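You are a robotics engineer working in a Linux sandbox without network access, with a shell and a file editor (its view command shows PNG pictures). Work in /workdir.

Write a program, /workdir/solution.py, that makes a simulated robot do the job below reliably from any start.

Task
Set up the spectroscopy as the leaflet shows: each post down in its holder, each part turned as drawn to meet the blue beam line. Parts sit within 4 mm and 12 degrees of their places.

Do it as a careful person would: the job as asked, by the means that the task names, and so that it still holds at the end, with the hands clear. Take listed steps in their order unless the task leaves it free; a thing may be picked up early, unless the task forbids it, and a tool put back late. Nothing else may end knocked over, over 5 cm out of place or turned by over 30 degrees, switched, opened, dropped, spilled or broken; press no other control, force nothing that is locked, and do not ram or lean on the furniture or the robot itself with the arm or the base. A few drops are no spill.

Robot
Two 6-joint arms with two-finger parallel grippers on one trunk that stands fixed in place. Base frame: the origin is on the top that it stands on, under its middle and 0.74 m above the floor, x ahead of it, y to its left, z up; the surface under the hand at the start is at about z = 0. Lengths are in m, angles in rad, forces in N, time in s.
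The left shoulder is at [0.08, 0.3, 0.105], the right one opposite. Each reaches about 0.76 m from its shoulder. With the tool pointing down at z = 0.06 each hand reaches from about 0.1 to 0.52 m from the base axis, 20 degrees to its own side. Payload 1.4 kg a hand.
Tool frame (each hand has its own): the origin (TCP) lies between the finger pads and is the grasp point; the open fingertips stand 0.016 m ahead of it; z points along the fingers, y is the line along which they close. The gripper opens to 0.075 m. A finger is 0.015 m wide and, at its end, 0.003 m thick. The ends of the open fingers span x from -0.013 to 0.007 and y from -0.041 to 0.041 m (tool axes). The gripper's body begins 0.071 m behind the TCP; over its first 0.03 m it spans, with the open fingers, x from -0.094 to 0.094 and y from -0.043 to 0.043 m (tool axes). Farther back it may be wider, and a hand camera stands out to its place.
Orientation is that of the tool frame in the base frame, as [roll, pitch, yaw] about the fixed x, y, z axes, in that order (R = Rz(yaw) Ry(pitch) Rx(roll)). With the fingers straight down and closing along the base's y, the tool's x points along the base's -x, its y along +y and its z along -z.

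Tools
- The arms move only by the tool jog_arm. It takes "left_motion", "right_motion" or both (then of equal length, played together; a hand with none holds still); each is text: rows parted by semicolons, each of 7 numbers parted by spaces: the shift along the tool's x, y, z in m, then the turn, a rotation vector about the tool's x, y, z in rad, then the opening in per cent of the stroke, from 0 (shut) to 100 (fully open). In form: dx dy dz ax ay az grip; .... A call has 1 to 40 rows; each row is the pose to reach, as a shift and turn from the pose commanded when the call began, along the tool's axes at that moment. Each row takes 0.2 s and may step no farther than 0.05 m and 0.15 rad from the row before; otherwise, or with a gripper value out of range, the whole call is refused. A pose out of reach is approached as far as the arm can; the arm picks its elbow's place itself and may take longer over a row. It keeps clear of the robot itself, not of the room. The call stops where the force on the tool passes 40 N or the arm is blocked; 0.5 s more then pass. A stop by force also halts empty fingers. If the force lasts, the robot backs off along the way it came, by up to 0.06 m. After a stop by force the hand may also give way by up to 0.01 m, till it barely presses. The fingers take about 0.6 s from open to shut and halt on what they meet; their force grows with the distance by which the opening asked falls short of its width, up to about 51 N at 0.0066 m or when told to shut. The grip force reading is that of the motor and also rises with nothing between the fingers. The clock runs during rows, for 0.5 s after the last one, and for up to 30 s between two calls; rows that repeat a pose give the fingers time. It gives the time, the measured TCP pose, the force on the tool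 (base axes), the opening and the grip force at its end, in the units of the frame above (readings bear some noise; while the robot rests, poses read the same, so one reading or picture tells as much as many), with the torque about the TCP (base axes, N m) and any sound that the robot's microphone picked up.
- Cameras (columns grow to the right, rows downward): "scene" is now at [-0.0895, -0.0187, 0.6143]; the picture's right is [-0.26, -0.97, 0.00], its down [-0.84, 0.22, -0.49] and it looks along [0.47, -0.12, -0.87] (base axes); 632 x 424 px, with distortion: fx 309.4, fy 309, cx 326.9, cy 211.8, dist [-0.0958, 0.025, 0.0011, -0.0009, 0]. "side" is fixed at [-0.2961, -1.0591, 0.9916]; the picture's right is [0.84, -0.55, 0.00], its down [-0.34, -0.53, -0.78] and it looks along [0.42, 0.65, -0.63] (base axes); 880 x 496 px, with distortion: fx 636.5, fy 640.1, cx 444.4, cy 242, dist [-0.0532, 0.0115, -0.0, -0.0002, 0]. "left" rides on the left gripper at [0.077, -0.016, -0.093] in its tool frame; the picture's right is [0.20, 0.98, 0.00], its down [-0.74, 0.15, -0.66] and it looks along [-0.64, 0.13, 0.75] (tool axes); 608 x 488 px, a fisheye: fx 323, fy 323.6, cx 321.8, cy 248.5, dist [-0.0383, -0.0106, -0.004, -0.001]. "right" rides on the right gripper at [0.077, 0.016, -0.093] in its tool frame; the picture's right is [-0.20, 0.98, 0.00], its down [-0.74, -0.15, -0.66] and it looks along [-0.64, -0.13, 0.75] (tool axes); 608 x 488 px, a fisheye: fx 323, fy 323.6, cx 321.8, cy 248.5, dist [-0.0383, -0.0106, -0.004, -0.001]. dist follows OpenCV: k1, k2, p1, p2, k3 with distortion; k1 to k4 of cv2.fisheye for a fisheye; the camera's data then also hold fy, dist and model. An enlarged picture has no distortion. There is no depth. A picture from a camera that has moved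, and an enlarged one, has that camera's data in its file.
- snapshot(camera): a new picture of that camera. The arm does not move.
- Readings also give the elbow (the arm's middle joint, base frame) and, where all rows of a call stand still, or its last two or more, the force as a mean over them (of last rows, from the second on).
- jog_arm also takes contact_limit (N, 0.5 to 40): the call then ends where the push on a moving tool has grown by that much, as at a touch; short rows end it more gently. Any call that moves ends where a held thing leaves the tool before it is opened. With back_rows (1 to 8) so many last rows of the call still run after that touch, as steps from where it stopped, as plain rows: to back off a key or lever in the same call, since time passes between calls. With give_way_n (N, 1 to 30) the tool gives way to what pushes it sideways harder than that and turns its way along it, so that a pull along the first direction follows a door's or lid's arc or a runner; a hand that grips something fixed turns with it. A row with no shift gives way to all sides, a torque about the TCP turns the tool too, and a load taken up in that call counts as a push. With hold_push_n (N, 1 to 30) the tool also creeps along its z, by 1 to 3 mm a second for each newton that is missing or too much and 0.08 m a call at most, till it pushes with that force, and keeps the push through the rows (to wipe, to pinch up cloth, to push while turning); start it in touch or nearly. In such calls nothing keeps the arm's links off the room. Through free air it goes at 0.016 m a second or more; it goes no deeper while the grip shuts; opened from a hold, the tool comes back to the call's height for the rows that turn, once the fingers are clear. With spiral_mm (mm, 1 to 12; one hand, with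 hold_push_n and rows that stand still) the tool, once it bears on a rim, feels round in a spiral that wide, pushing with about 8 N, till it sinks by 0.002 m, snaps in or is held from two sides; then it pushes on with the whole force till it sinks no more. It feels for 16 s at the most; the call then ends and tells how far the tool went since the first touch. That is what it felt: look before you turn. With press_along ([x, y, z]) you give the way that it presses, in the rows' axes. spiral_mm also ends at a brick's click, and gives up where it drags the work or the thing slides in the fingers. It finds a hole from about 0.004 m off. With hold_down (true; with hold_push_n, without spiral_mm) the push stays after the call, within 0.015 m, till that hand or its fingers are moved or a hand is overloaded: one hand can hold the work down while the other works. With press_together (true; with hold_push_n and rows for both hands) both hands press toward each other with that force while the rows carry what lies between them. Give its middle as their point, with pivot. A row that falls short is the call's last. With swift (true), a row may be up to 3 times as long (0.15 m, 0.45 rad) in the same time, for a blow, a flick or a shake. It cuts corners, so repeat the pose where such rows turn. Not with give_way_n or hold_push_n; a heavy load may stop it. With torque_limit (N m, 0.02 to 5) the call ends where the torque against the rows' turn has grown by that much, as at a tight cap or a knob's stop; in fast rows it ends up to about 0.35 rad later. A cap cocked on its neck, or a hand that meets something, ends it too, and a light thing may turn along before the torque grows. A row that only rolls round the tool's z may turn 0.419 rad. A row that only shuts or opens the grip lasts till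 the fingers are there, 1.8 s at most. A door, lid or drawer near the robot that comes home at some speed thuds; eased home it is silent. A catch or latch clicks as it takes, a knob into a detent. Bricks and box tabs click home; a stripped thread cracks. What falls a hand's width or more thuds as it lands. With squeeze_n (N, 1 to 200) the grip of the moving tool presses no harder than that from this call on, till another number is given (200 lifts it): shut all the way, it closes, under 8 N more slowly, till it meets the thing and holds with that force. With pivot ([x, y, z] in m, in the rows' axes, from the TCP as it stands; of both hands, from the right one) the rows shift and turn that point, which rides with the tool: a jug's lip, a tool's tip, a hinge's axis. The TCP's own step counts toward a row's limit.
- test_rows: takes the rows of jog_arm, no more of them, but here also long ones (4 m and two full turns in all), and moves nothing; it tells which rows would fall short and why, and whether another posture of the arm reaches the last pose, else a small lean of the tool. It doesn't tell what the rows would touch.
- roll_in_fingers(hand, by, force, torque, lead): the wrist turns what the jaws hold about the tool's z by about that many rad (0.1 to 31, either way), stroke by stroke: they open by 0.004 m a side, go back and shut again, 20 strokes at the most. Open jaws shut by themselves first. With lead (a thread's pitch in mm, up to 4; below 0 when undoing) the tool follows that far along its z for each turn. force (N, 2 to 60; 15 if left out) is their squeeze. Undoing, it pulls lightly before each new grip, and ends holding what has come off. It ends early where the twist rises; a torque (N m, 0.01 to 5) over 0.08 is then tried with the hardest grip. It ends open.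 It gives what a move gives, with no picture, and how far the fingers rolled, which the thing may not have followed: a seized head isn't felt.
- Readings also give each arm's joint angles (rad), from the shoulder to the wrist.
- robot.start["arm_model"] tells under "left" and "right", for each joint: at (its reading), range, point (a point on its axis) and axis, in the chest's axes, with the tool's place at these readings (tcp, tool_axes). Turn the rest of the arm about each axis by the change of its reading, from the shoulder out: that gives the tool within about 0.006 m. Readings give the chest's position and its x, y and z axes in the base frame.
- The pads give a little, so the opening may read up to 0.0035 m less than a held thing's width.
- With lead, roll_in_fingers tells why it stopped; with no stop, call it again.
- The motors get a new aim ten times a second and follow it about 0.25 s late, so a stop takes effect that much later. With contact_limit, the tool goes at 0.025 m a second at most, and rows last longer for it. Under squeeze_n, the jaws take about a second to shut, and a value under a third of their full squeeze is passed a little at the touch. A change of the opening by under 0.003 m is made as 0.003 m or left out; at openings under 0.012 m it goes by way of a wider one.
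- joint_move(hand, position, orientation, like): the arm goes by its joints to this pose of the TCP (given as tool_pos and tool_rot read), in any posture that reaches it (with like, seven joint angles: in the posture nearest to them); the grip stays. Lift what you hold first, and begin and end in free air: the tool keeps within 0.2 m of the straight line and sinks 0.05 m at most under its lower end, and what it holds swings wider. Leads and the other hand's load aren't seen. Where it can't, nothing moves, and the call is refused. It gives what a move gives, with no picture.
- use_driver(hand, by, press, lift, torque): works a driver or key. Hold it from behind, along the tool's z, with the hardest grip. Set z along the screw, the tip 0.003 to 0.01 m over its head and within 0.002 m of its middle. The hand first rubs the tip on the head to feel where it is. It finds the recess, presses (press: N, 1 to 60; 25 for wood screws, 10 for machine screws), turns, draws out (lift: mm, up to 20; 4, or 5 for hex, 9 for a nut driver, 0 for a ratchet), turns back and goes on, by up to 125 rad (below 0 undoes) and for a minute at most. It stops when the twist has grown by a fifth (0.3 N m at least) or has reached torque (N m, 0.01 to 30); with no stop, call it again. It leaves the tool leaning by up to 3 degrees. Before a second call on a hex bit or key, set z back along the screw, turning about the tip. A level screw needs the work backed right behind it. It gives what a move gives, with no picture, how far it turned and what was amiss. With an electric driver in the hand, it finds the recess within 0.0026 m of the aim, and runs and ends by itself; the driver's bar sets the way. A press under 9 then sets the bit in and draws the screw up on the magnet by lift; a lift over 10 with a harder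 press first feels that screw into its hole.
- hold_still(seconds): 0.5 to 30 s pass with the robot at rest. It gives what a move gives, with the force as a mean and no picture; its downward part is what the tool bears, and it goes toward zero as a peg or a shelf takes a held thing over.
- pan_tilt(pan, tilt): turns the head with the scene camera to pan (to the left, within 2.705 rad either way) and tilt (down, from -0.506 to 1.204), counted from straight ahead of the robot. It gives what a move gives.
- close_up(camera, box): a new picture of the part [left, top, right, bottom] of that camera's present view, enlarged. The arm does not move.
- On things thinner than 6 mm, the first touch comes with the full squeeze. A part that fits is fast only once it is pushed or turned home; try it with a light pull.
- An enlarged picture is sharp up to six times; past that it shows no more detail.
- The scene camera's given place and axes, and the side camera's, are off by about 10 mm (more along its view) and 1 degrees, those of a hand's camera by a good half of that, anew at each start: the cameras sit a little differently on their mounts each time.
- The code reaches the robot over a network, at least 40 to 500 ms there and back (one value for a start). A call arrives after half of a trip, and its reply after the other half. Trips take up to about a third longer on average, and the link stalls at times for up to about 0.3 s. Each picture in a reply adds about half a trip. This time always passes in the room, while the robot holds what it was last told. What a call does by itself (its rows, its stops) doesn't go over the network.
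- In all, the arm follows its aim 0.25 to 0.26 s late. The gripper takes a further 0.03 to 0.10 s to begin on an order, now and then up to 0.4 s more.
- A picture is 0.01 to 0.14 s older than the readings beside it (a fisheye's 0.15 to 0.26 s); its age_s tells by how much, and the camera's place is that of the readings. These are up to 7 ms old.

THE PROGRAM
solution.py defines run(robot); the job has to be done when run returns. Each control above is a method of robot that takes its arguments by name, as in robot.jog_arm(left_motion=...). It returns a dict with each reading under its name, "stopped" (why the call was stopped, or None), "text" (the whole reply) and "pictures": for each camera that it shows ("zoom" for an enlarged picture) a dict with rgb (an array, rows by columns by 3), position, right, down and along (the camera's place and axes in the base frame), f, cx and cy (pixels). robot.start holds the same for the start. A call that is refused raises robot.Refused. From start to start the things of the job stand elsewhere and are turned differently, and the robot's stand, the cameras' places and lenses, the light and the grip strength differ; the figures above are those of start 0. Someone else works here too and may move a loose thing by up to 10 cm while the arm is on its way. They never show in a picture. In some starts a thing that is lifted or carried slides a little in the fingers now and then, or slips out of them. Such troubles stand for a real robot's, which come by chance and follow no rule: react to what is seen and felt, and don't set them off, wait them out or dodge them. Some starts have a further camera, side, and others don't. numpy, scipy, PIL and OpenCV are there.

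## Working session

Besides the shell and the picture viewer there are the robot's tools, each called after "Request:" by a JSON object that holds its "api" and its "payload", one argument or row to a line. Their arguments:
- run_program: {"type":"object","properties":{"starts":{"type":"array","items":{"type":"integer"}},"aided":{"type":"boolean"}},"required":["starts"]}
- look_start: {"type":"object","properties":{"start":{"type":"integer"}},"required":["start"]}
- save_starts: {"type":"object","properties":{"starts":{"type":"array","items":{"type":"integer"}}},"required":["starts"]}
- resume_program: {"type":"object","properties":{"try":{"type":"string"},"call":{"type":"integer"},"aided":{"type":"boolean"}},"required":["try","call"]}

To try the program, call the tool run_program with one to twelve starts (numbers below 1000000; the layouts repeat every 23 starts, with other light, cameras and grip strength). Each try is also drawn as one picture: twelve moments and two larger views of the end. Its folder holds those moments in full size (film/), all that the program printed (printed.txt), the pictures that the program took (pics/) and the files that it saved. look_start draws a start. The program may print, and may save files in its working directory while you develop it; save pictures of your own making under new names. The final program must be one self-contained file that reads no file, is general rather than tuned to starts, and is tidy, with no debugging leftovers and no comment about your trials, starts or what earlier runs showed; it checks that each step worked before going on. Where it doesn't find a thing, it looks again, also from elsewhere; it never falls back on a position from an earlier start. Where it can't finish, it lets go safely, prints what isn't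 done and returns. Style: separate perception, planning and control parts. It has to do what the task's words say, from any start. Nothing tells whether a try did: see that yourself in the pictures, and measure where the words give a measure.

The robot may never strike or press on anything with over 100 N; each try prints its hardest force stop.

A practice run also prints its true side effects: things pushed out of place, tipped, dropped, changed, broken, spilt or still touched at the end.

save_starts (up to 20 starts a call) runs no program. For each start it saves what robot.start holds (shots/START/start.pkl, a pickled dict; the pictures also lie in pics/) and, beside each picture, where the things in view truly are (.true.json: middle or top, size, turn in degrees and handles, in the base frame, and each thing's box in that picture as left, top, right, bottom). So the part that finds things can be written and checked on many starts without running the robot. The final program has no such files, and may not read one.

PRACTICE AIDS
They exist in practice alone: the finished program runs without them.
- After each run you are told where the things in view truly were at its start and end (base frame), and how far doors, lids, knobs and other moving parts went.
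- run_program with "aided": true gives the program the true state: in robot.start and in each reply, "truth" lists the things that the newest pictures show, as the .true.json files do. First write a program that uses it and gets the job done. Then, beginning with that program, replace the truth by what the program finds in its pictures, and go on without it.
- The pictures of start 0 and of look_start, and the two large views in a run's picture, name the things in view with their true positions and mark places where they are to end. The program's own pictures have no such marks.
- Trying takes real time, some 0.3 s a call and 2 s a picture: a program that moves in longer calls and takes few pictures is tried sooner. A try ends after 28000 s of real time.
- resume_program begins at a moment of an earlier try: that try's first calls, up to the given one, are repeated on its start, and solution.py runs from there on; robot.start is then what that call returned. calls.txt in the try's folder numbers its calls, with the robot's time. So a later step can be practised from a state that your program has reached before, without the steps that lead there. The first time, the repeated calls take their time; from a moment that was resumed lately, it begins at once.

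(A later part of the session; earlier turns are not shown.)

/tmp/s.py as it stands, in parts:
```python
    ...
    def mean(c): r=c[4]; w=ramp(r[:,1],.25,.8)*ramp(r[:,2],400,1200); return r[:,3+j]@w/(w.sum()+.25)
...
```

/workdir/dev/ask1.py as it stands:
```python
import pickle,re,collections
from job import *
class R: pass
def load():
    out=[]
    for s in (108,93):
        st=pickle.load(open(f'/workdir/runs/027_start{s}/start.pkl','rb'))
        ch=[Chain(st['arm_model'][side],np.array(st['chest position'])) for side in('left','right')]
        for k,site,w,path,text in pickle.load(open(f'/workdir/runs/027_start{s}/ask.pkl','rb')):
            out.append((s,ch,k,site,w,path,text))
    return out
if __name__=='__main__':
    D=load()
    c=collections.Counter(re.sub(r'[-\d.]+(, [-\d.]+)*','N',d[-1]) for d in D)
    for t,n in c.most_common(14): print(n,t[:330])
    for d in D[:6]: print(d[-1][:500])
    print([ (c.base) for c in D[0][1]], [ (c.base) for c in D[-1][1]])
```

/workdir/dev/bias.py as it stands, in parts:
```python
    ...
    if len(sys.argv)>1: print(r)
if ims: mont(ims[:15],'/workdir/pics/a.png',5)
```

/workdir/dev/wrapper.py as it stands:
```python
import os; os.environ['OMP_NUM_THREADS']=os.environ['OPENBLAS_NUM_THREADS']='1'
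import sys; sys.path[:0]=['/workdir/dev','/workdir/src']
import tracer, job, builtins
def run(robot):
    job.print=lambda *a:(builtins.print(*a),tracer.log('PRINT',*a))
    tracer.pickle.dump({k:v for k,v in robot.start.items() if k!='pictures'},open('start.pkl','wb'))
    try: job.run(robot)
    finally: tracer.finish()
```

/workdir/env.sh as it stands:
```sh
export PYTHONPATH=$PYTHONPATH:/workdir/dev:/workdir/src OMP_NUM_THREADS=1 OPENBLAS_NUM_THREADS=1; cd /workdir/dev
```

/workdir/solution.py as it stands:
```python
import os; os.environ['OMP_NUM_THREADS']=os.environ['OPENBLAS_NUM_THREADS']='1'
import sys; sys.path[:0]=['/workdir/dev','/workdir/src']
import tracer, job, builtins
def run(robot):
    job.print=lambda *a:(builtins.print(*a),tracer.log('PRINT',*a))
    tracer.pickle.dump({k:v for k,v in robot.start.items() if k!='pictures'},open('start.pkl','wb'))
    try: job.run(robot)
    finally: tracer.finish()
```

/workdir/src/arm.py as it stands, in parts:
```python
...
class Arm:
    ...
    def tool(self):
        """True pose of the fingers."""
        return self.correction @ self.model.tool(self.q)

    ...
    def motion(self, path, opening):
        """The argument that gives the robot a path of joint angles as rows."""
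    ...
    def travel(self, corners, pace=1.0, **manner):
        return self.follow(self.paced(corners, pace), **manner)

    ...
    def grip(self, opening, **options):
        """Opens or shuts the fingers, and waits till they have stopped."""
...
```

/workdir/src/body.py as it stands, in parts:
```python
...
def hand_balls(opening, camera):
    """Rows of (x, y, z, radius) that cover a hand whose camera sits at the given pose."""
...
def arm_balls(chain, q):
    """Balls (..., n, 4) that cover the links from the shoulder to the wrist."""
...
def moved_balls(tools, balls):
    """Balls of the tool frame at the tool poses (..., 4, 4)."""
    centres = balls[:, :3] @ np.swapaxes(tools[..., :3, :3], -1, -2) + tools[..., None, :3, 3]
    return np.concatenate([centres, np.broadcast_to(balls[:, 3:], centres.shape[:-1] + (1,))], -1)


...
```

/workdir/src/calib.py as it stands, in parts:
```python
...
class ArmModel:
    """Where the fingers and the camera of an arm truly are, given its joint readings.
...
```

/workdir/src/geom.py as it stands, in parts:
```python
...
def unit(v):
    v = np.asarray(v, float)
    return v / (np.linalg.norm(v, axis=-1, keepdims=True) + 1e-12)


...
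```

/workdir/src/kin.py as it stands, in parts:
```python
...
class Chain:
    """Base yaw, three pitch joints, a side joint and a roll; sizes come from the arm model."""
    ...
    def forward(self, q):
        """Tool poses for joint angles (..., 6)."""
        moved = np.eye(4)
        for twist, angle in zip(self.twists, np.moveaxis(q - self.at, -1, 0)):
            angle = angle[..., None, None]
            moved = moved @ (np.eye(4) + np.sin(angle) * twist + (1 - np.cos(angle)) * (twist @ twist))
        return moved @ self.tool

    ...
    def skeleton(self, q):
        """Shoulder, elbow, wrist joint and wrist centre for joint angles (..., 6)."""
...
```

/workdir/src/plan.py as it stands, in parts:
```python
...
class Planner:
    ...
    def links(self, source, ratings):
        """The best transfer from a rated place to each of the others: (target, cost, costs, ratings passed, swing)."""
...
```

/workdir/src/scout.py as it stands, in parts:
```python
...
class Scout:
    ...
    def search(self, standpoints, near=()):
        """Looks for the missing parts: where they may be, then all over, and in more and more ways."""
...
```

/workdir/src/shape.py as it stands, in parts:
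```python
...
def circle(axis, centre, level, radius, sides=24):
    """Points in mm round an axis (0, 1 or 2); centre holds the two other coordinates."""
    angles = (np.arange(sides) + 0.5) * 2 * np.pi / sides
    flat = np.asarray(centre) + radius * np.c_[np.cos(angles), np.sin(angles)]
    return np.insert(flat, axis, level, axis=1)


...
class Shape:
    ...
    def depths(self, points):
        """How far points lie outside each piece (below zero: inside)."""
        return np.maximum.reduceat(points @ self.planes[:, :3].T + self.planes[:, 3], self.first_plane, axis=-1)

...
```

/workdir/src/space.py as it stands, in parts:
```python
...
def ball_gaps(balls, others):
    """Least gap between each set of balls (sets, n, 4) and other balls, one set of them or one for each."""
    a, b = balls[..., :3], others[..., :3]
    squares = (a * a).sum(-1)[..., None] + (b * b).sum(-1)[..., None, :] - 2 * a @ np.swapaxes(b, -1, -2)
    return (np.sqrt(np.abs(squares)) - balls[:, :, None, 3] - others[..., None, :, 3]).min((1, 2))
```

```bash
. /workdir/env.sh; cat > ask2.py <<'E'
from ask1 import *
D=load(); rows=[]
cam=[ArmModel(D[0][1][k],1-2*k).camera for k in (0,1)]
def comps(ch,k,q,w):
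    c,o=ch[k],ch[1-k]
    balls=hand_balls(w,cam[k]); tools=c.forward(q); hand=moved_balls(tools,balls); links=arm_balls(c,q)
    ob=np.r_[arm_balls(o,PARK),moved_balls(o.forward(PARK),hand_balls(.075,cam[1-k]))]; ob=ob[ob[:,3]>0]
    g={}
    g['pole']=ball_gaps(np.concatenate([hand,links],1),POLE_BALLS)
    g['other']=ball_gaps(np.concatenate([hand,links],1),ob)
    g['upper']=ball_gaps(hand,links[:,:6])+5*MM
    for n,f in(('ownfoot',c.base),('ofoot',o.base)):
        g[n]=(FOOT_HULL.depths(hand[...,:3]-f).min(-1)-hand[...,3]).min(1)
    return g
res=[]
for s,ch,k,site,w,path,text in D:
    m=re.search(r'\(row (\d+): the arm would meet (the [a-z\' ]+);',text)
    first=int(m.group(1))-1 if m else 40
    why=m.group(2) if m else ''
    if first<14: continue
    q=path[max(first-1,0):first+1] if first<40 else path[39:40]
    g=comps(ch,k,q,w); names=list(g); G=np.array([g[n] for n in names])
    res.append((s,k,site,w,first,why,names[G[:,-1].argmin()],G[:,-1].min(),q,G))
pickle.dump(res,open('ask2.pkl','wb'))
print(len(res))
for site in (0,1,2):
  for nm in names:
    for lab in ('hit','ok'):
        v=np.array([r[7] for r in res if r[2]==site and r[6]==nm and (r[4]<40)==(lab=='hit')])*1e3
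        if len(v)>3: print(site,nm,lab,len(v),np.percentile(v,[0,5,25,50,75,95,100]).round(1))
E
python ask2.py
```

```text
2567
0 upper hit 77 [-16.2 -12.8  -7.5  -3.6   3.3  24.9  38.6]
0 upper ok 80 [-11.6  -7.6  -3.5   2.5   6.3  10.2  11.5]
0 ownfoot hit 638 [-20.1  -7.3   2.5   9.9  19.3  33.6  50.5]
0 ownfoot ok 225 [-19.4 -12.   -1.8   3.2   8.5  11.1  11.9]
1 pole hit 4 [-7.8 -5.7  2.6 12.9 23.1 31.5 33.6]
1 pole ok 9 [-9.1 -5.7  1.2  7.1  9.7 11.3 11.5]
1 other hit 40 [-7.7 -7.  -1.   4.1 16.1 28.3 35.7]
1 other ok 14 [-13.8  -7.3   0.3   2.    5.2   8.    8.2]
1 ofoot hit 767 [-17.8  -6.2   2.2   8.7  16.8  29.2  49.2]
1 ofoot ok 194 [-21.2  -9.4  -1.1   4.    7.3  10.8  11.9]
2 pole hit 277 [-23.7 -15.7  -5.4   1.5   8.2  20.3  29.9]
2 pole ok 236 [-29.3 -14.9  -5.6   1.2   7.3  11.2  12. ]
```

```bash
. /workdir/env.sh; cat > ask3.py <<'E'
from ask1 import *
import cv2
D=load(); res=pickle.load(open('ask2.pkl','rb')); CH={d[0]:d[1] for d in D}
cam=[ArmModel(D[0][1][k],1-2*k).camera for k in (0,1)]
import collections
T=collections.defaultdict(list)
for s,k,site,w,first,why,nm,g,q,G in res:
    if first==40 or nm not in('ownfoot','ofoot'): continue
    c=CH[s][k]; f=CH[s][k if nm=='ownfoot' else 1-k].base; balls=hand_balls(w,cam[k]); qq=q.mean(0)
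    hand=moved_balls(c.forward(qq),balls); d=FOOT_HULL.depths(hand[:,:3]-f).min(-1)-hand[:,3]; i=d.argmin()
    nf=2*len(FINGER_POINTS)
    part='tip' if i<nf and balls[i,2]>-.013 else 'finger' if i<nf else 'slide' if i<nf+10 else 'palm' if i<nf+30 else 'motor' if i<nf+32 else 'cam'
    p=hand[i,:3]-f
    where='plate' if p[2]-hand[i,3]<.03 and abs(p[1])>.06 else 'low' if p[2]<.05 else 'mid' if p[2]<.1 else 'high'
    T[nm,part,where].append(d[i]*1e3)
for key in sorted(T): print(key,len(T[key]),np.percentile(T[key],[0,10,50,90,100]).round(1))
E
python ask3.py
```

```text
('ofoot', 'cam', 'high') 24 [-17.5 -11.6   0.3  24.1  33.4]
('ofoot', 'cam', 'mid') 15 [-10.2  -0.6   6.6  12.5  29.8]
('ofoot', 'cam', 'plate') 3 [ 1.2  2.5  7.8 12.1 13.2]
('ofoot', 'finger', 'high') 128 [-13.4  -2.1   6.4  18.9  34.8]
('ofoot', 'finger', 'mid') 8 [ 8.6 10.5 14.1 28.6 42.7]
('ofoot', 'motor', 'high') 5 [-6.4 -5.7 -4.   2.4  5. ]
('ofoot', 'palm', 'high') 73 [-5.7  0.8 12.6 26.9 47.7]
('ofoot', 'palm', 'mid') 3 [ 6.8  8.9 17.2 35.5 40. ]
('ofoot', 'palm', 'plate') 1 [6.1 6.1 6.1 6.1 6.1]
('ofoot', 'slide', 'high') 126 [-6.2 -0.1  8.8 23.2 36.4]
('ofoot', 'slide', 'mid') 8 [ 1.1  1.5  7.4 33.9 34.1]
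('ofoot', 'tip', 'high') 134 [-15.1  -6.2   4.2  15.3  37.4]
('ofoot', 'tip', 'low') 54 [-4.9  8.6 21.9 41.3 50. ]
('ofoot', 'tip', 'mid') 151 [-6.2  2.  15.2 30.3 50.7]
('ofoot', 'tip', 'plate') 35 [-9.8 -2.5 13.6 29.3 43.2]
('ownfoot', 'cam', 'high') 133 [-19.5  -9.2  -0.3  21.1  31.3]
('ownfoot', 'cam', 'low') 2 [-3.2 -3.2 -2.8 -2.5 -2.4]
('ownfoot', 'cam', 'mid') 22 [-11.6  -5.5   2.8   9.6  14.7]
('ownfoot', 'finger', 'high') 124 [-6.2 -0.5  8.7 20.  39.5]
('ownfoot', 'finger', 'mid') 18 [ 1.2  4.3 21.3 35.3 42. ]
('ownfoot', 'motor', 'high') 24 [-10.8  -5.4   9.9  26.6  30.9]
('ownfoot', 'palm', 'high') 110 [ 1.8  9.1 18.1 32.9 51.8]
('ownfoot', 'palm', 'mid') 3 [ 4.9  6.  10.6 24.3 27.7]
('ownfoot', 'palm', 'plate') 1 [23.6 23.6 23.6 23.6 23.6]
('ownfoot', 'slide', 'high') 85 [-9.1  1.  11.8 25.8 44.2]
('ownfoot', 'slide', 'mid') 16 [-11.5   1.2  10.5  24.9  29.6]
('ownfoot', 'slide', 'plate') 3 [15.8 17.2 22.8 22.9 22.9]
('ownfoot', 'tip', 'high') 2 [ 9.2  9.4 10.5 11.5 11.8]
('ownfoot', 'tip', 'low') 36 [-5.   6.4 25.7 42.4 48.2]
('ownfoot', 'tip', 'mid') 37 [-0.4  4.7 22.2 39.3 44.7]
('ownfoot', 'tip', 'plate') 23 [-5.7  6.5 19.5 32.5 40.7]
```

```bash
. /workdir/env.sh; python -c "import matplotlib; print(matplotlib.__version__)"; cat > ask4.py <<'E'
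from ask1 import *
import cv2
D=load(); res=pickle.load(open('ask2.pkl','rb')); CH={d[0]:d[1] for d in D}
cam=[ArmModel(D[0][1][k],1-2*k).camera for k in (0,1)]
# free-space carving: all finger points of ok rows, in foot frame
P={'ownfoot':[], 'ofoot':[]}
for s,ch,k,site,w,path,text in D:
    m=re.search(r'\(row (\d+): the arm would meet (the [a-z\' ]+);',text)
    first=int(m.group(1))-1 if m else 40
    if first<15 or site==2: continue
    q=path[first-1]; b=hand_balls(w,cam[k]); b=b[b[:,3]==0]
    h=moved_balls(ch[k].forward(q),b)[:,:3]-ch[k if site==0 else 1-k].base
    P['ownfoot' if site==0 else 'ofoot'].append(h)
A=np.concatenate(P['ownfoot']+P['ofoot'])*1e3; B=np.concatenate(P['ofoot'])*1e3
im=np.full((2*480,4*400,3),255,np.uint8)
for i,(lo,hi) in enumerate([(0,15),(15,30),(30,45),(45,60),(60,80),(80,100),(100,125),(125,160)]):
    ox,oy=(i%4)*400+200,(i//4)*480+240
    for pts,col in((A,(0,0,200)),(B,(0,0,0))):
        S=pts[(pts[:,2]>lo)&(pts[:,2]<hi)&(np.abs(pts[:,0])<130)&(np.abs(pts[:,1])<155)]
        im[(oy-1.5*S[:,1]).astype(int),(ox+1.5*S[:,0]).astype(int)]=col
    for r in(50,100): cv2.circle(im,(ox,oy),int(r*1.5),(0,200,0),1)
    cv2.putText(im,f'{lo}-{hi}',(ox-30,oy),0,.6,(200,0,0))
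cv2.imwrite('/workdir/pics/a.png',im)
E
python ask4.py
```

```text
Traceback (most recent call last):
  File "<string>", line 1, in <module>
    import matplotlib; print(matplotlib.__version__)
    ^^^^^^^^^^^^^^^^^
ModuleNotFoundError: No module named 'matplotlib'
```

View /workdir/pics/a.png

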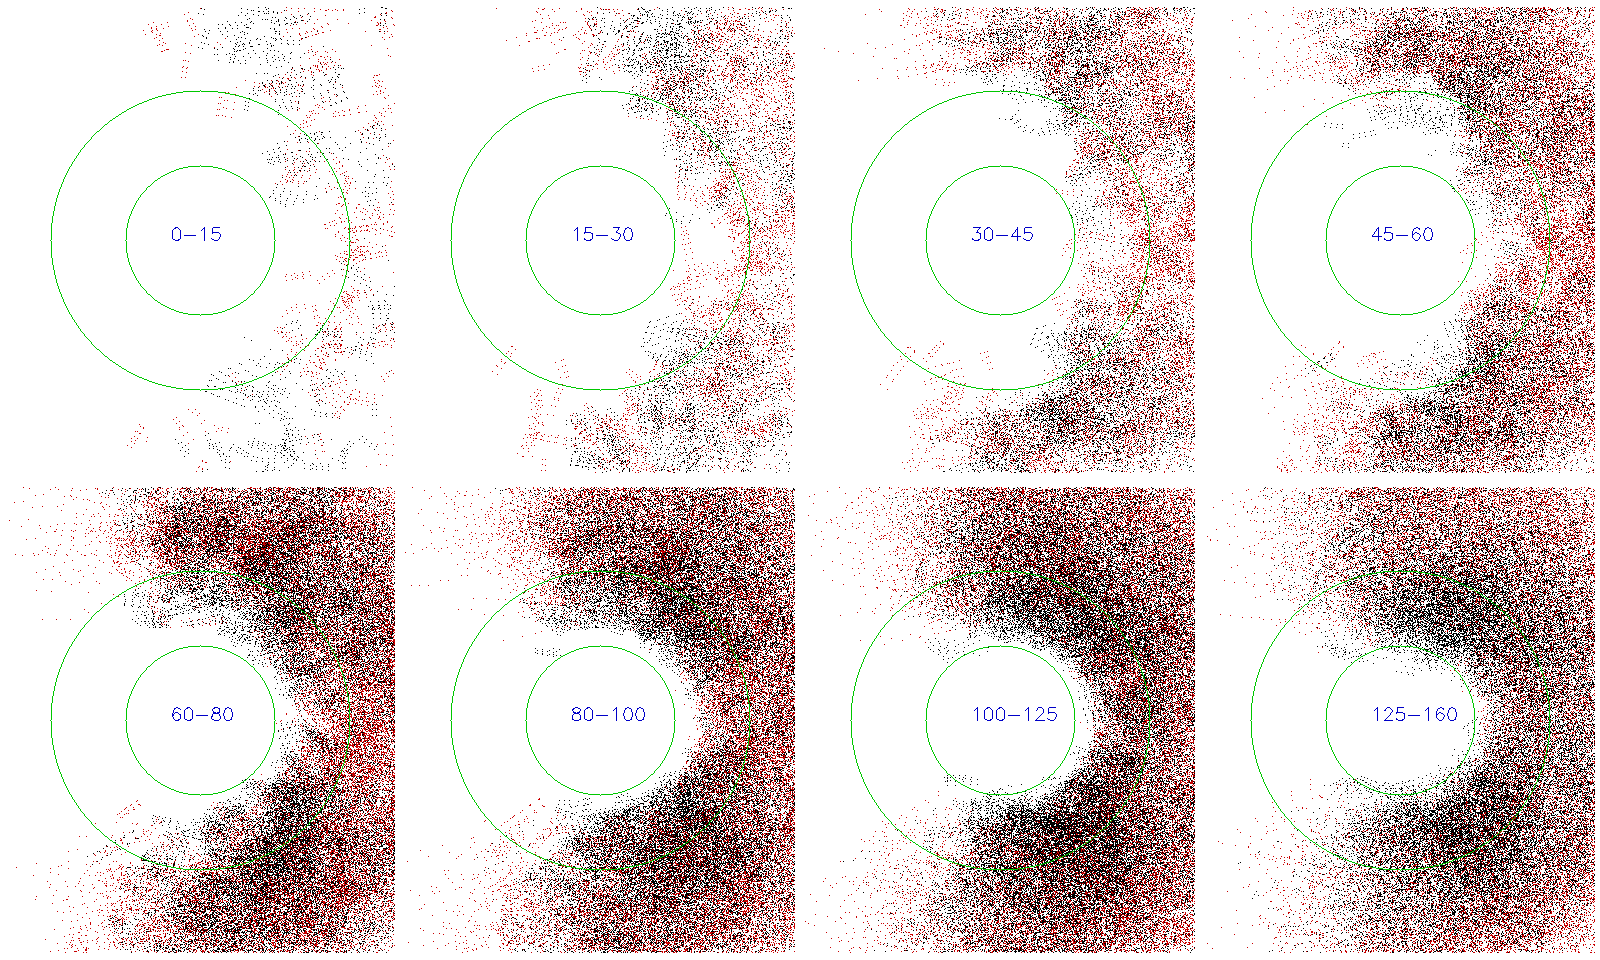

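```bash
. /workdir/env.sh; cat > ask5.py <<'E'
from ask1 import *
res=pickle.load(open('ask2.pkl','rb'))
for nm in('ownfoot','ofoot','pole'):
  for w in(.02,.045,.075):
    v=np.array([r[7] for r in res if r[6]==nm and r[4]<40 and r[3]==w])*1e3
    print(nm,w,len(v),np.percentile(v,[0,5,25,50,75,95,100]).round(1))
E
python ask5.py; sed -e 's/g=comps(ch,k,q,w)/g=comps(ch,k,q,.075)/' ask2.py > ask2b.py; python ask2b.py; sed -i 's/balls=hand_balls(w,/balls=hand_balls(.075,/' ask3.py; python ask3.py
```

```text
ownfoot 0.02 219 [-12.1  -6.3   7.3  15.8  24.4  35.8  50.5]
ownfoot 0.045 218 [-18.1  -8.9   4.7  11.7  19.1  36.9  42.9]
ownfoot 0.075 202 [-20.1  -7.3  -0.9   4.1  10.3  28.9  38.4]
ofoot 0.02 263 [-15.   -5.4   6.9  13.   21.8  34.3  48.8]
ofoot 0.045 243 [-17.8  -5.    4.1  10.6  16.7  33.3  49.2]
ofoot 0.075 262 [-16.3  -8.   -0.7   3.2   9.1  24.7  38.5]
pole 0.02 109 [-22.8 -15.9  -0.4   6.9  16.7  25.8  29.9]
pole 0.045 90 [-23.7 -11.9  -2.9   3.2   7.3  14.9  33.6]
pole 0.075 83 [-19.4 -16.  -10.4  -4.5   0.2   5.6  19.7]
2567
0 upper hit 69 [-16.2 -12.8  -8.3  -4.2   1.3  13.9  32.9]
0 upper ok 80 [-11.6  -7.6  -3.5   2.5   6.3  10.2  11.5]
0 ownfoot hit 646 [-20.1  -7.8  -1.9   3.1   8.9  26.4  40.2]
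0 ownfoot ok 225 [-19.4 -12.   -3.2   2.    7.7  10.9  11.6]
1 pole hit 4 [-7.8 -5.7  2.6 12.9 23.4 32.4 34.6]
1 pole ok 8 [-9.1 -6.7 -0.9  3.3  7.6  9.5  9.7]
1 other hit 33 [-7.7 -7.1 -2.3  1.3 11.3 24.8 28.1]
1 other ok 13 [-13.8  -7.8   0.9   2.2   4.3   6.8   8.2]
1 ofoot hit 774 [-17.8  -9.1  -1.7   2.8   9.   24.8  38.5]
1 ofoot ok 196 [-21.2  -9.5  -1.6   3.3   7.4  11.1  15.6]
2 pole hit 277 [-26.8 -17.1 -10.5  -5.6  -0.6   4.8   7.5]
2 pole ok 236 [-29.3 -15.9  -6.8  -0.1   6.7  11.4  14.1]
('ofoot', 'cam', 'high') 18 [-17.5 -12.9  -4.2  12.2  24.9]
('ofoot', 'cam', 'mid') 15 [-10.2  -0.6   6.6  12.5  29.8]
('ofoot', 'cam', 'plate') 3 [ 1.2  2.5  7.8 12.1 13.2]
('ofoot', 'finger', 'high') 143 [-13.4  -5.9   1.7  11.4  38. ]
('ofoot', 'finger', 'mid') 8 [0.9 1.5 5.4 8.9 9. ]
('ofoot', 'motor', 'high') 4 [-6.4 -5.9 -4.3 -2.3 -1.6]
('ofoot', 'palm', 'high') 31 [-5.7 -2.4  7.  14.2 34.2]
('ofoot', 'slide', 'high') 159 [-8.9 -3.2  4.4 19.  39.7]
('ofoot', 'slide', 'mid') 12 [-0.3  1.1  4.7 20.5 33.8]
('ofoot', 'slide', 'plate') 2 [-3.7 -1.9  5.4 12.6 14.5]
('ofoot', 'tip', 'high') 167 [-15.1 -10.7   1.7  10.5  28.4]
('ofoot', 'tip', 'low') 47 [ 4.5  7.4 19.2 31.5 39.2]
('ofoot', 'tip', 'mid') 132 [-6.5 -1.1  6.6 25.3 40.1]
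('ofoot', 'tip', 'plate') 34 [-5.5 -2.4 11.8 22.6 27.9]
('ownfoot', 'cam', 'high') 108 [-19.5  -9.5  -2.7   9.   27.6]
('ownfoot', 'cam', 'low') 2 [-3.2 -3.2 -2.8 -2.5 -2.4]
('ownfoot', 'cam', 'mid') 22 [-11.6  -5.5   2.8   9.6  14.7]
('ownfoot', 'finger', 'high') 176 [-8.1 -2.9  3.1 13.1 31.1]
('ownfoot', 'finger', 'low') 1 [21.4 21.4 21.4 21.4 21.4]
('ownfoot', 'finger', 'mid') 22 [-1.3  1.1  6.  22.9 34.7]
('ownfoot', 'motor', 'high') 14 [-10.8  -9.3   7.3  15.9  20.4]
('ownfoot', 'palm', 'high') 1 [1.8 1.8 1.8 1.8 1.8]
('ownfoot', 'slide', 'high') 167 [-9.1 -3.7  4.2 16.  36.7]
('ownfoot', 'slide', 'low') 1 [7.7 7.7 7.7 7.7 7.7]
('ownfoot', 'slide', 'mid') 22 [-11.5  -6.6   5.2  20.   29.6]
('ownfoot', 'slide', 'plate') 4 [ 5.9  6.9 12.5 20.7 22.8]
('ownfoot', 'tip', 'high') 2 [ 9.2  9.4 10.5 11.5 11.8]
('ownfoot', 'tip', 'low') 31 [-8.1  1.6 20.5 31.2 34.9]
('ownfoot', 'tip', 'mid') 48 [-4.3  0.6  9.9 34.8 41.4]
('ownfoot', 'tip', 'plate') 26 [-8.7  2.3 11.1 22.2 28.1]
```

```bash
cd /workdir; cat > dev/exp_ask2.py <<'E'
import os; os.environ['OMP_NUM_THREADS']=os.environ['OPENBLAS_NUM_THREADS']='1'
import sys,pickle,time,re; sys.path[:0]=['/workdir/dev','/workdir/src']
from job import *
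def run(robot):
    arms=[Arm(robot,s) for s in('left','right')]; out=[]; t0=time.time()
    for a in arms: a.travel([a.q-np.eye(6)[1]*.5,PARK]); a.grip(.025)
    s=min((108,93),key=lambda s:np.abs(np.array(pickle.load(open(f'/workdir/runs/027_start{s}/start.pkl','rb'))['left_tool_pos'])-robot.start['left_tool_pos']).max())
    for k,site,w,path,text in pickle.load(open(f'/workdir/runs/027_start{s}/ask.pkl','rb')):
        if 'fall short' not in text or time.time()-t0>500: continue
        try: t=robot.test_rows(**arms[k].motion(path,.025))['text']
        except robot.Refused as e: continue
        out.append((k,site,.025,path,t,text))
    pickle.dump(out,open('ask.pkl','wb')); print(s,len(out),time.time()-t0,sum(o[4][:40]==o[5][:40] for o in out))
E
cp dev/exp_ask2.py solution.py
```

```text
(no output)
```

Request:
{"api": "run_program", "payload": {
  "starts": [108,93]
}}

```text
start 108: the program ran to its end; ended at 335 s after 932 calls; force stops 0; side effects: none; picture: runs/028_start108/film.png
truly, at the start (base frame, m): spectroscopy breadboard middle [0.265, 0.141, 0.028], turned 177.0 degrees; cell cradle middle [0.188, 0.53, 0.036], turned -26.0 degrees; red mirror middle [0.54, 0.455, 0.022], turned -136.0 degrees; cube table middle [0.292, 0.616, 0.035], turned -160.0 degrees; red mirror middle [0.161, -0.069, 0.022], turned -66.0 degrees; green detector middle [0.419, -0.024, 0.053], turned 173.0 degrees; blue collimator middle [0.455, 0.517, 0.046], turned 91.0 degrees; black iris middle [0.264, -0.334, 0.051], turned 29.0 degrees; red mirror middle [0.292, -0.04, 0.022], turned 116.0 degrees; polarising cube middle [0.34, -0.22, 0.01], turned 28.0 degrees; vapour cell middle [0.471, 0.168, 0.013], turned 113.0 degrees; heater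 jacket middle [0.565, -0.161, 0.016], turned 97.0 degrees; optics stand middle [0.375, 0.435, 0.013], turned -90.0 degrees; optics stand middle [0.408, -0.117, 0.013], turned -90.0 degrees; cell rest middle [0.29, -0.125, 0.007], turned -90.0 degrees; spectroscopy leaflet middle [0.613, 0.143, 0.133], turned -91.0 degrees
truly, at the end (base frame, m): spectroscopy breadboard middle [0.265, 0.141, 0.028], turned 177.0 degrees; cell cradle middle [0.188, 0.53, 0.036], turned -26.0 degrees; red mirror middle [0.54, 0.455, 0.022], turned -136.0 degrees; cube table middle [0.292, 0.616, 0.035], turned -160.0 degrees; red mirror middle [0.161, -0.069, 0.022], turned -66.0 degrees; green detector middle [0.419, -0.024, 0.053], turned 173.0 degrees; blue collimator middle [0.455, 0.517, 0.046], turned 91.0 degrees; gold waveplate middle [0.142, 0.358, 0.048], turned -57.0 degrees; black iris middle [0.264, -0.334, 0.051], turned 29.0 degrees; red mirror middle [0.292, -0.04, 0.022], turned 116.0 degrees; polarising cube middle [0.34, -0.22, 0.01], turned 28.0 degrees; vapour cell middle [0.471, 0.168, 0.013], turned 113.0 degrees; heater jacket middle [0.565, -0.161, 0.016], turned 97.0 degrees
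108 928 293.8909046649933 114

start 93: the program ran to its end; ended at 97 s after 915 calls; force stops 0; side effects: none; picture: runs/028_start93/film.png
truly, at the start (base frame, m): spectroscopy breadboard middle [0.303, 0.034, 0.028], turned 177.0 degrees; cell cradle middle [0.158, 0.448, 0.036], turned -17.0 degrees; red mirror middle [0.35, 0.203, 0.022], turned 142.0 degrees; cube table middle [0.536, 0.419, 0.035], turned 62.0 degrees; red mirror middle [0.449, -0.363, 0.022], turned -18.0 degrees; green detector middle [0.252, -0.123, 0.053], turned -144.0 degrees; blue collimator middle [0.208, 0.35, 0.046], turned 20.0 degrees; gold waveplate middle [0.558, 0.323, 0.048], turned -81.0 degrees; black iris middle [0.28, -0.295, 0.051], turned 28.0 degrees; red mirror middle [0.562, -0.204, 0.022], turned 152.0 degrees; polarising cube middle [0.156, -0.284, 0.01], turned 45.0 degrees; vapour cell middle [0.128, -0.198, 0.013], turned 163.0 degrees; heater jacket middle [0.347, -0.377, 0.016], turned -122.0 degrees; optics stand middle [0.375, 0.335, 0.013], turned -90.0 degrees; optics stand middle [0.423, -0.203, 0.013], turned -89.0 degrees; cell rest middle [0.29, -0.225, 0.007], turned -90.0 degrees
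truly, at the end (base frame, m): spectroscopy breadboard middle [0.303, 0.034, 0.028], turned 177.0 degrees; cell cradle middle [0.158, 0.448, 0.036], turned -17.0 degrees; red mirror middle [0.35, 0.203, 0.022], turned 142.0 degrees; cube table middle [0.536, 0.419, 0.035], turned 62.0 degrees; red mirror middle [0.449, -0.363, 0.022], turned -18.0 degrees; green detector middle [0.252, -0.123, 0.053], turned -144.0 degrees; blue collimator middle [0.208, 0.35, 0.046], turned 20.0 degrees; gold waveplate middle [0.558, 0.323, 0.048], turned -81.0 degrees; black iris middle [0.28, -0.295, 0.051], turned 28.0 degrees; red mirror middle [0.562, -0.204, 0.022], turned 152.0 degrees; polarising cube middle [0.156, -0.284, 0.01], turned 45.0 degrees; vapour cell middle [0.128, -0.198, 0.013], turned 163.0 degrees; heater jacket middle [0.347, -0.377, 0.016], turned -122.0 degrees; optics stand middle [0.375, 0.335, 0.013], turned -90.0 degrees
93 911 185.80461764335632 117
```

```bash
cd /workdir; cp dev/wrapper.py solution.py
. /workdir/env.sh; cat > ask6.py <<'E'
from ask1 import *
cam=[ArmModel(load()[0][1][k],1-2*k).camera for k in (0,1)]
def data():
    out=[]
    for s in(108,93):
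        st=pickle.load(open(f'/workdir/runs/027_start{s}/start.pkl','rb'))
        ch=[Chain(st['arm_model'][side],np.array(st['chest position'])) for side in('left','right')]
        for run,w in(('027',.075),('028',.025)):
            for k,site,_,path,text,*_ in pickle.load(open(f'/workdir/runs/{run}_start{s}/ask.pkl','rb')):
                m=re.search(r'\(row (\d+): the arm would meet (the [a-z\' ]+);',text)
                first=int(m.group(1))-1 if m else 40
                if first>=14: out.append((ch,k,site,w,path,first))
    return out
if __name__=='__main__':
    D=data(); print(len(D))
    c=D[0][0][0]; print(c.points.round(4),c.axes.round(2),c.at,c.tool.round(3),c.lengths,c.shoulder,c.wrist_in_tool,sep='\n')
    c=D[0][0][1]; print(c.points.round(4),c.axes.round(2),c.at,c.tool.round(3),sep='\n')
E
python ask6.py
```

```text
4400
[[0.0601 0.3    0.0642]
 [0.0801 0.2998 0.1051]
 [0.192  0.2988 0.3442]
 [0.444  0.2966 0.3554]
 [0.4823 0.2963 0.2808]
 [0.4423 0.2964 0.2462]]
[[ 0.    0.   -1.  ]
 [ 0.01  1.    0.  ]
 [ 0.01  1.    0.  ]
 [ 0.01  1.    0.  ]
 [ 1.   -0.01 -0.02]
 [ 0.02  0.01  1.  ]]
[0.00873 0.43773 1.32889 1.39015 1.56155 0.01012]
[[-1.    -0.002 -0.015  0.396]
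 [-0.002  1.    -0.009  0.295]
 [ 0.015 -0.009 -1.     0.116]
 [ 0.     0.     0.     1.   ]]
[np.float64(0.26399132561506633), np.float64(0.2522583596236208), np.float64(0.0740094244434457)]
[0.020001 0.1051  ]
[-4.40004366e-02  4.45971217e-05 -1.66300010e-01]
[[ 0.0601 -0.3     0.0642]
 [ 0.0801 -0.2998  0.1051]
 [ 0.1964 -0.2988  0.3422]
 [ 0.448  -0.2965  0.36  ]
 [ 0.4855 -0.2962  0.2849]
 [ 0.4451 -0.2961  0.2507]]
[[ 0.    0.    1.  ]
 [-0.01  1.    0.  ]
 [-0.01  1.    0.  ]
 [-0.01  1.    0.  ]
 [-1.   -0.01  0.03]
 [-0.03  0.01 -1.  ]]
[0.0089  0.45605 1.28439 1.42768 1.55823 0.00925]
[[-1.     0.001 -0.026  0.398]
 [ 0.     1.     0.012 -0.294]
 [ 0.027  0.012 -1.     0.121]
 [ 0.     0.     0.     1.   ]]
```

```bash
. /workdir/env.sh; cat > ask7.py <<'E'
from ask6 import *
import sys,os
def frames(c,q,sgn):
    """L0,L1,L2,L3,L4,L5,L6 with local y mirrored for the right arm"""
    n=len(q); az=c.sense*q[:,0]; out=np.c_[np.cos(az),np.sin(az),0*az]; nor=np.cross(Z,out); J=c.skeleton(q); T=c.forward(q)
    def F(o,x,y,z):
        M=np.zeros((n,3,4)); M[:,:,0]=x; M[:,:,1]=y*sgn; M[:,:,2]=z; M[:,:,3]=o; return M
    Fs=[F(c.base,X,Y,Z),F(c.base,out,nor,Z)]
    for k in range(3):
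        z=unit(J[:,k+1]-J[:,k]); Fs.append(F(J[:,k],np.cross(nor,z),nor,z))
    z=T[:,:3,2]; x=np.cross(nor,unit(J[:,3]-J[:,2])); Fs.append(F(J[:,3],x,np.cross(z,x),z))
    Fs.append(F(T[:,:3,3],T[:,:3,0],T[:,:3,1],T[:,:3,2]))
    return Fs
def build():
    D=data(); FR=[];LB=[];SI=[]
    for ch,k,site,w,path,first in D:
        idx=[first-1,max(first-4,12),first] if first<40 else [39,36]
        lab=[1,1,-1][:len(idx)]; q=path[idx]; own=frames(ch[k],q,1-2*k); oth=frames(ch[1-k],np.tile(PARK,(len(q),1)),2*k-1)
        fa=own[6].copy(); fa[:,:,3]+=fa[:,:,1]*w/2; fb=own[6].copy(); fb[:,:,1]*=-1; fb[:,:,3]+=fb[:,:,1]*w/2
        pole=np.tile(np.eye(4)[:3],(len(q),1,1)); pole[:,1,1]=1-2*k
        FR.append(np.stack(own+[fa,fb]+oth+[pole],1)); LB+=lab; SI+=[site]*len(lab)
    return np.concatenate(FR).astype(np.float32),np.array(LB),np.array(SI)
if __name__=='__main__':
    FR,LB,SI=build(); np.savez('ask7.npz',FR=FR,LB=LB,SI=SI); print(FR.shape)
E
python ask7.py
cat > ask8.py <<'E'
import numpy as np,sys,pickle,time
d=np.load('ask7.npz'); FR,LB,SI=d['FR'],d['LB'],d['SI']; FR=FR.copy(); FR[...,3]*=1e3
rng=np.random.default_rng(int(sys.argv[1]) if len(sys.argv)>1 else 0)
# groups: name -> spheres
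G=dict(
 L0=[(x,y,z,r) for x,y,z,r in[(0,0,25,50),(0,0,50,45),(20,45,15,25),(20,-45,15,25),(20,85,10,22),(20,-85,10,22),(-20,70,10,25),(-20,-70,10,25)]],
 L1=[(15,20,95,38),(15,-20,95,38),(0,0,75,45),(-10,0,100,40)],
 L2=[(0,y,z,34) for z in(0,50,100,150,200,260) for y in(-12,12)],
 L3=[(-30+z*.12,0,z,42) for z in(30,90,150,200,250)],
 L4=[(0,0,0,40),(-30,0,70,40),(0,0,70,40)],
 L5=[(0,0,0,38),(0,0,35,38),(0,20,20,30),(0,-20,20,30)],
 L6=[(x,y,-86,20) for x in(-75,-44,-12) for y in(-28,28)]+[(-44,0,-120,38),(-44,0,-150,38),(80,-16,-100,18),(45,-10,-110,15),(15,0,-115,15)],
 FI=[(0,2,10,6),(-4,4,-8,11),(-12,8,-28,15),(-45,12,-50,14),(-8,12,-50,14),(-75,14,-76,16),(-44,14,-76,16),(-10,14,-76,16)],
 PO=[(10-.3*z,0,z,45 if z<120 else 32) for z in range(20,450,40)]+[(-130,0,520,80),(10,30,20,25),(10,-30,20,25)])
names=list(G); P=np.array([s for n in names for s in G[n]],float); grp=np.array([n for n in names for s in G[n]]); P[:,:3]+=rng.normal(size=(len(P),3))*2
ids=lambda n:list(np.flatnonzero(grp==n))
A=[(i,f) for n,f in(('L3',3),('L4',4),('L5',5),('L6',6),('FI',7),('FI',8)) for i in ids(n)]
B=[(i,f) for n,f in(('L0',0),('L1',1),('L2',2),('L0',9),('L1',10),('L2',11),('L3',12),('PO',16)) for i in ids(n)]
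A,B=np.array(A),np.array(B); mask=np.where((A[:,1,None]==3)&(B[None,:,1]==2),1e3,0).astype(np.float32)
def fw(P,n,T):
    F=FR[n]; P=P.astype(np.float32); Fa,Fb=F[:,A[:,1]],F[:,B[:,1]]
    a=np.einsum('nkij,kj->nki',Fa[...,:3],P[A[:,0],:3])+Fa[...,3]; b=np.einsum('nkij,kj->nki',Fb[...,:3],P[B[:,0],:3])+Fb[...,3]
    dist=np.sqrt(np.abs((a*a).sum(-1)[:,:,None]+(b*b).sum(-1)[:,None]-2*a@b.transpose(0,2,1))+1e-3); g=dist-P[A[:,0],3][:,None]-P[B[:,0],3]+mask
    m=g.min((1,2))
    if T==0: return m,g
    w=np.exp(-np.minimum((g-m[:,None,None])/T,30)); w/=w.sum((1,2),keepdims=True); return m,w,dist,a,b,Fa,Fb
test=(np.cumsum(np.r_[0,(LB[:-1]==-1)])%6==0); train=np.flatnonzero(~test)
if __name__=='__main__':
    N=9000; m1=0*P; m2=0*P; P0=P.copy()
    for it in range(N):
        n=rng.choice(train,200); T=4*(1-it/N)**2+.3; m,w,dist,a,b,Fa,Fb=fw(P,n,T); s=1+3*(1-it/N)**2
        dl=(-LB[n]/(1+np.exp(np.clip(LB[n]*m/s,-30,30)))).astype(np.float32); w=w*dl[:,None,None]; u=w/dist
        ga=a*u.sum(2)[...,None]-u@b; gb=b*u.sum(1)[...,None]-u.transpose(0,2,1)@a; g=0*P
        np.add.at(g,A[:,0],np.c_[np.einsum('nkij,nki->kj',Fa[...,:3],ga),-w.sum((0,2))]); np.add.at(g,B[:,0],np.c_[np.einsum('nkij,nki->kj',Fb[...,:3],gb),-w.sum((0,1))])
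        g+=2e-4*(P-P0); m1=.9*m1+.1*g; m2=.995*m2+.005*g*g; P-=(.25*(1-it/N)+.01)*m1/(np.sqrt(m2/(1-.995**(it+1)))+.02); P[:,3]=np.maximum(P[:,3],0)
    pickle.dump((P,grp),open(f'ask8_{sys.argv[1]}.pkl','wb'))
    m=np.concatenate([fw(P,np.arange(k,min(k+500,len(LB))),0)[0] for k in range(0,len(LB),500)])
    for nm,sel in(('train',~test),('test',test)):
        for site in(0,1,2):
            print(nm,site,'hit gap',np.percentile(m[sel&(LB<0)&(SI==site)],[5,50,90,95,99,100]).round(1),'ok gap',np.percentile(m[sel&(LB>0)&(SI==site)],[0,1,5,10]).round(1))
    for n in names: print(n,P[grp==n].round().astype(int).tolist())
E
time (python ask8.py 0 > a8_0.txt & python ask8.py 1 > a8_1.txt; wait); cat a8_0.txt a8_1.txt
```

```text
(11910, 17, 3, 4)
train 0 hit gap [-4.3 -1.   1.4  2.1  3.9  9.9] ok gap [-4.9 -2.5 -0.8  0.1]
train 1 hit gap [-4.5 -1.   1.6  2.7  4.1 10.2] ok gap [-7.3 -3.2 -1.2 -0.2]
train 2 hit gap [-4.1 -0.9  1.9  2.4  3.4  5.7] ok gap [-8.9 -2.5 -0.7  0.5]
test 0 hit gap [-4.6 -1.1  1.8  3.4  4.2  4.5] ok gap [-3.9 -3.2 -1.1 -0. ]
test 1 hit gap [-5.  -1.   2.   3.5  5.3 11.2] ok gap [-5.2 -3.5 -1.7 -0.7]
test 2 hit gap [-4.6 -0.1  2.2  2.9  3.6  3.6] ok gap [-3.3 -2.7 -0.4  0.6]
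L0 [[-5, 21, 22, 51], [-4, -6, 47, 43], [22, 77, 43, 20], [29, -73, 43, 18], [11, 94, 45, 17], [18, -93, 44, 17], [-11, 90, 42, 21], [-8, -90, 36, 27]]
L1 [[25, 0, 96, 39], [16, -31, 101, 27], [5, -23, 83, 35], [9, 9, 105, 45]]
L2 [[-3, -2, -5, 45], [4, -2, 4, 41], [1, 2, 31, 43], [-2, 5, 44, 45], [2, -3, 92, 31], [-2, 0, 105, 36], [-1, -6, 144, 31], [1, 10, 148, 35], [-1, -14, 201, 34], [-1, 13, 199, 34], [3, -9, 261, 34], [-4, 12, 261, 34]]
L3 [[-24, -1, 34, 42], [-22, -1, 92, 42], [-13, 10, 150, 36], [-16, 7, 201, 37], [-7, -4, 254, 44]]
L4 [[2, -1, 3, 39], [-70, -6, 80, 25], [-3, -2, 67, 33]]
L5 [[-3, 2, -3, 32], [-6, 2, 37, 34], [-1, 18, 22, 30], [-5, -14, 20, 22]]
L6 [[-79, -25, -71, 18], [-72, 12, -84, 26], [-52, -24, -82, 15], [-36, 26, -86, 16], [-8, -22, -80, 16], [-11, 27, -73, 19], [-47, 3, -120, 32], [-47, 2, -149, 29], [86, -18, -109, 15], [45, -11, -106, 11], [9, 1, -113, 13]]
FI [[4, 1, 12, 4], [1, 3, -18, 8], [-7, 2, 12, 3], [-26, 5, -16, 8], [3, 14, -40, 7], [-83, 15, -60, 14], [-51, 5, -56, 22], [-1, 16, -59, 12]]
PO [[5, 0, 25, 48], [0, 0, 80, 31], [-6, 2, 104, 22], [-17, 1, 138, 19], [-31, 1, 176, 20], [-42, 1, 211, 21], [-52, 0, 257, 19], [-82, 3, 300, 31], [-93, -4, 337, 32], [-102, 0, 379, 32], [-113, -3, 419, 32], [-131, 1, 519, 80], [-7, 20, 29, 35], [6, -23, 28, 30]]
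train 0 hit gap [-4.3 -1.1  1.2  2.   3.9  9.1] ok gap [-5.  -2.5 -0.9  0. ]
train 1 hit gap [-4.5 -1.   1.6  2.5  4.9  7.4] ok gap [-7.7 -3.3 -1.3 -0.3]
train 2 hit gap [-4.3 -1.   1.8  2.4  3.4  4.3] ok gap [-7.7 -2.7 -0.8  0.3]
test 0 hit gap [-5.3 -1.   1.5  2.4  4.   5.4] ok gap [-4.7 -3.3 -1.3 -0.1]
test 1 hit gap [-4.9 -1.1  2.   3.1  4.3  7.4] ok gap [-6.4 -3.9 -1.7 -0.7]
test 2 hit gap [-5.4 -0.2  2.5  2.7  3.3  3.8] ok gap [-4.3 -2.8 -0.5  0.5]
L0 [[-5, 21, 24, 50], [-4, -19, 55, 41], [22, 78, 44, 20], [28, -74, 43, 19], [10, 95, 45, 16], [15, -95, 44, 18], [-11, 90, 42, 21], [-12, -89, 36, 27]]
L1 [[15, 16, 105, 37], [15, -29, 100, 30], [21, -1, 97, 43], [7, 0, 110, 47]]
L2 [[7, -2, 4, 39], [-3, -2, -6, 45], [-2, 2, 59, 38], [-1, 4, 40, 45], [3, -3, 95, 31], [-2, 1, 106, 36], [-1, -8, 150, 28], [-2, 1, 144, 38], [0, -11, 198, 34], [-2, 12, 199, 34], [0, -10, 257, 34], [1, 14, 259, 34]]
L3 [[-28, 2, 31, 42], [-17, -1, 87, 42], [-14, 6, 151, 35], [-13, 5, 202, 39], [2, 1, 249, 42]]
L4 [[-7, -6, 3, 45], [-70, -6, 78, 25], [-5, 0, 65, 35]]
L5 [[-2, 3, -7, 31], [-4, 1, 37, 32], [0, 21, 22, 30], [-2, -14, 15, 21]]
L6 [[-78, -25, -71, 19], [-72, 12, -83, 26], [-49, -24, -86, 16], [-37, 24, -86, 18], [-7, -25, -81, 14], [-9, 28, -74, 17], [-47, 3, -121, 31], [-47, 2, -149, 29], [86, -18, -109, 15], [49, -13, -113, 8], [14, -2, -116, 12]]
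FI [[4, 0, 13, 4], [-7, 1, 11, 4], [2, 3, -11, 7], [-25, 3, -18, 10], [1, 10, -35, 9], [-83, 14, -60, 14], [-52, 5, -56, 22], [-1, 15, -57, 12]]
PO [[5, 2, 27, 47], [0, 0, 80, 31], [-6, 2, 101, 23], [-17, 1, 138, 20], [-31, 1, 176, 20], [-42, 2, 212, 21], [-50, 2, 257, 16], [-82, 2, 297, 32], [-91, 0, 342, 32], [-102, -5, 380, 32], [-119, 2, 420, 32], [-129, -2, 524, 80], [-6, 20, 30, 35], [8, -20, 27, 33]]
real	1m28.041s
user	2m32.034s
sys	0m0.145s
```

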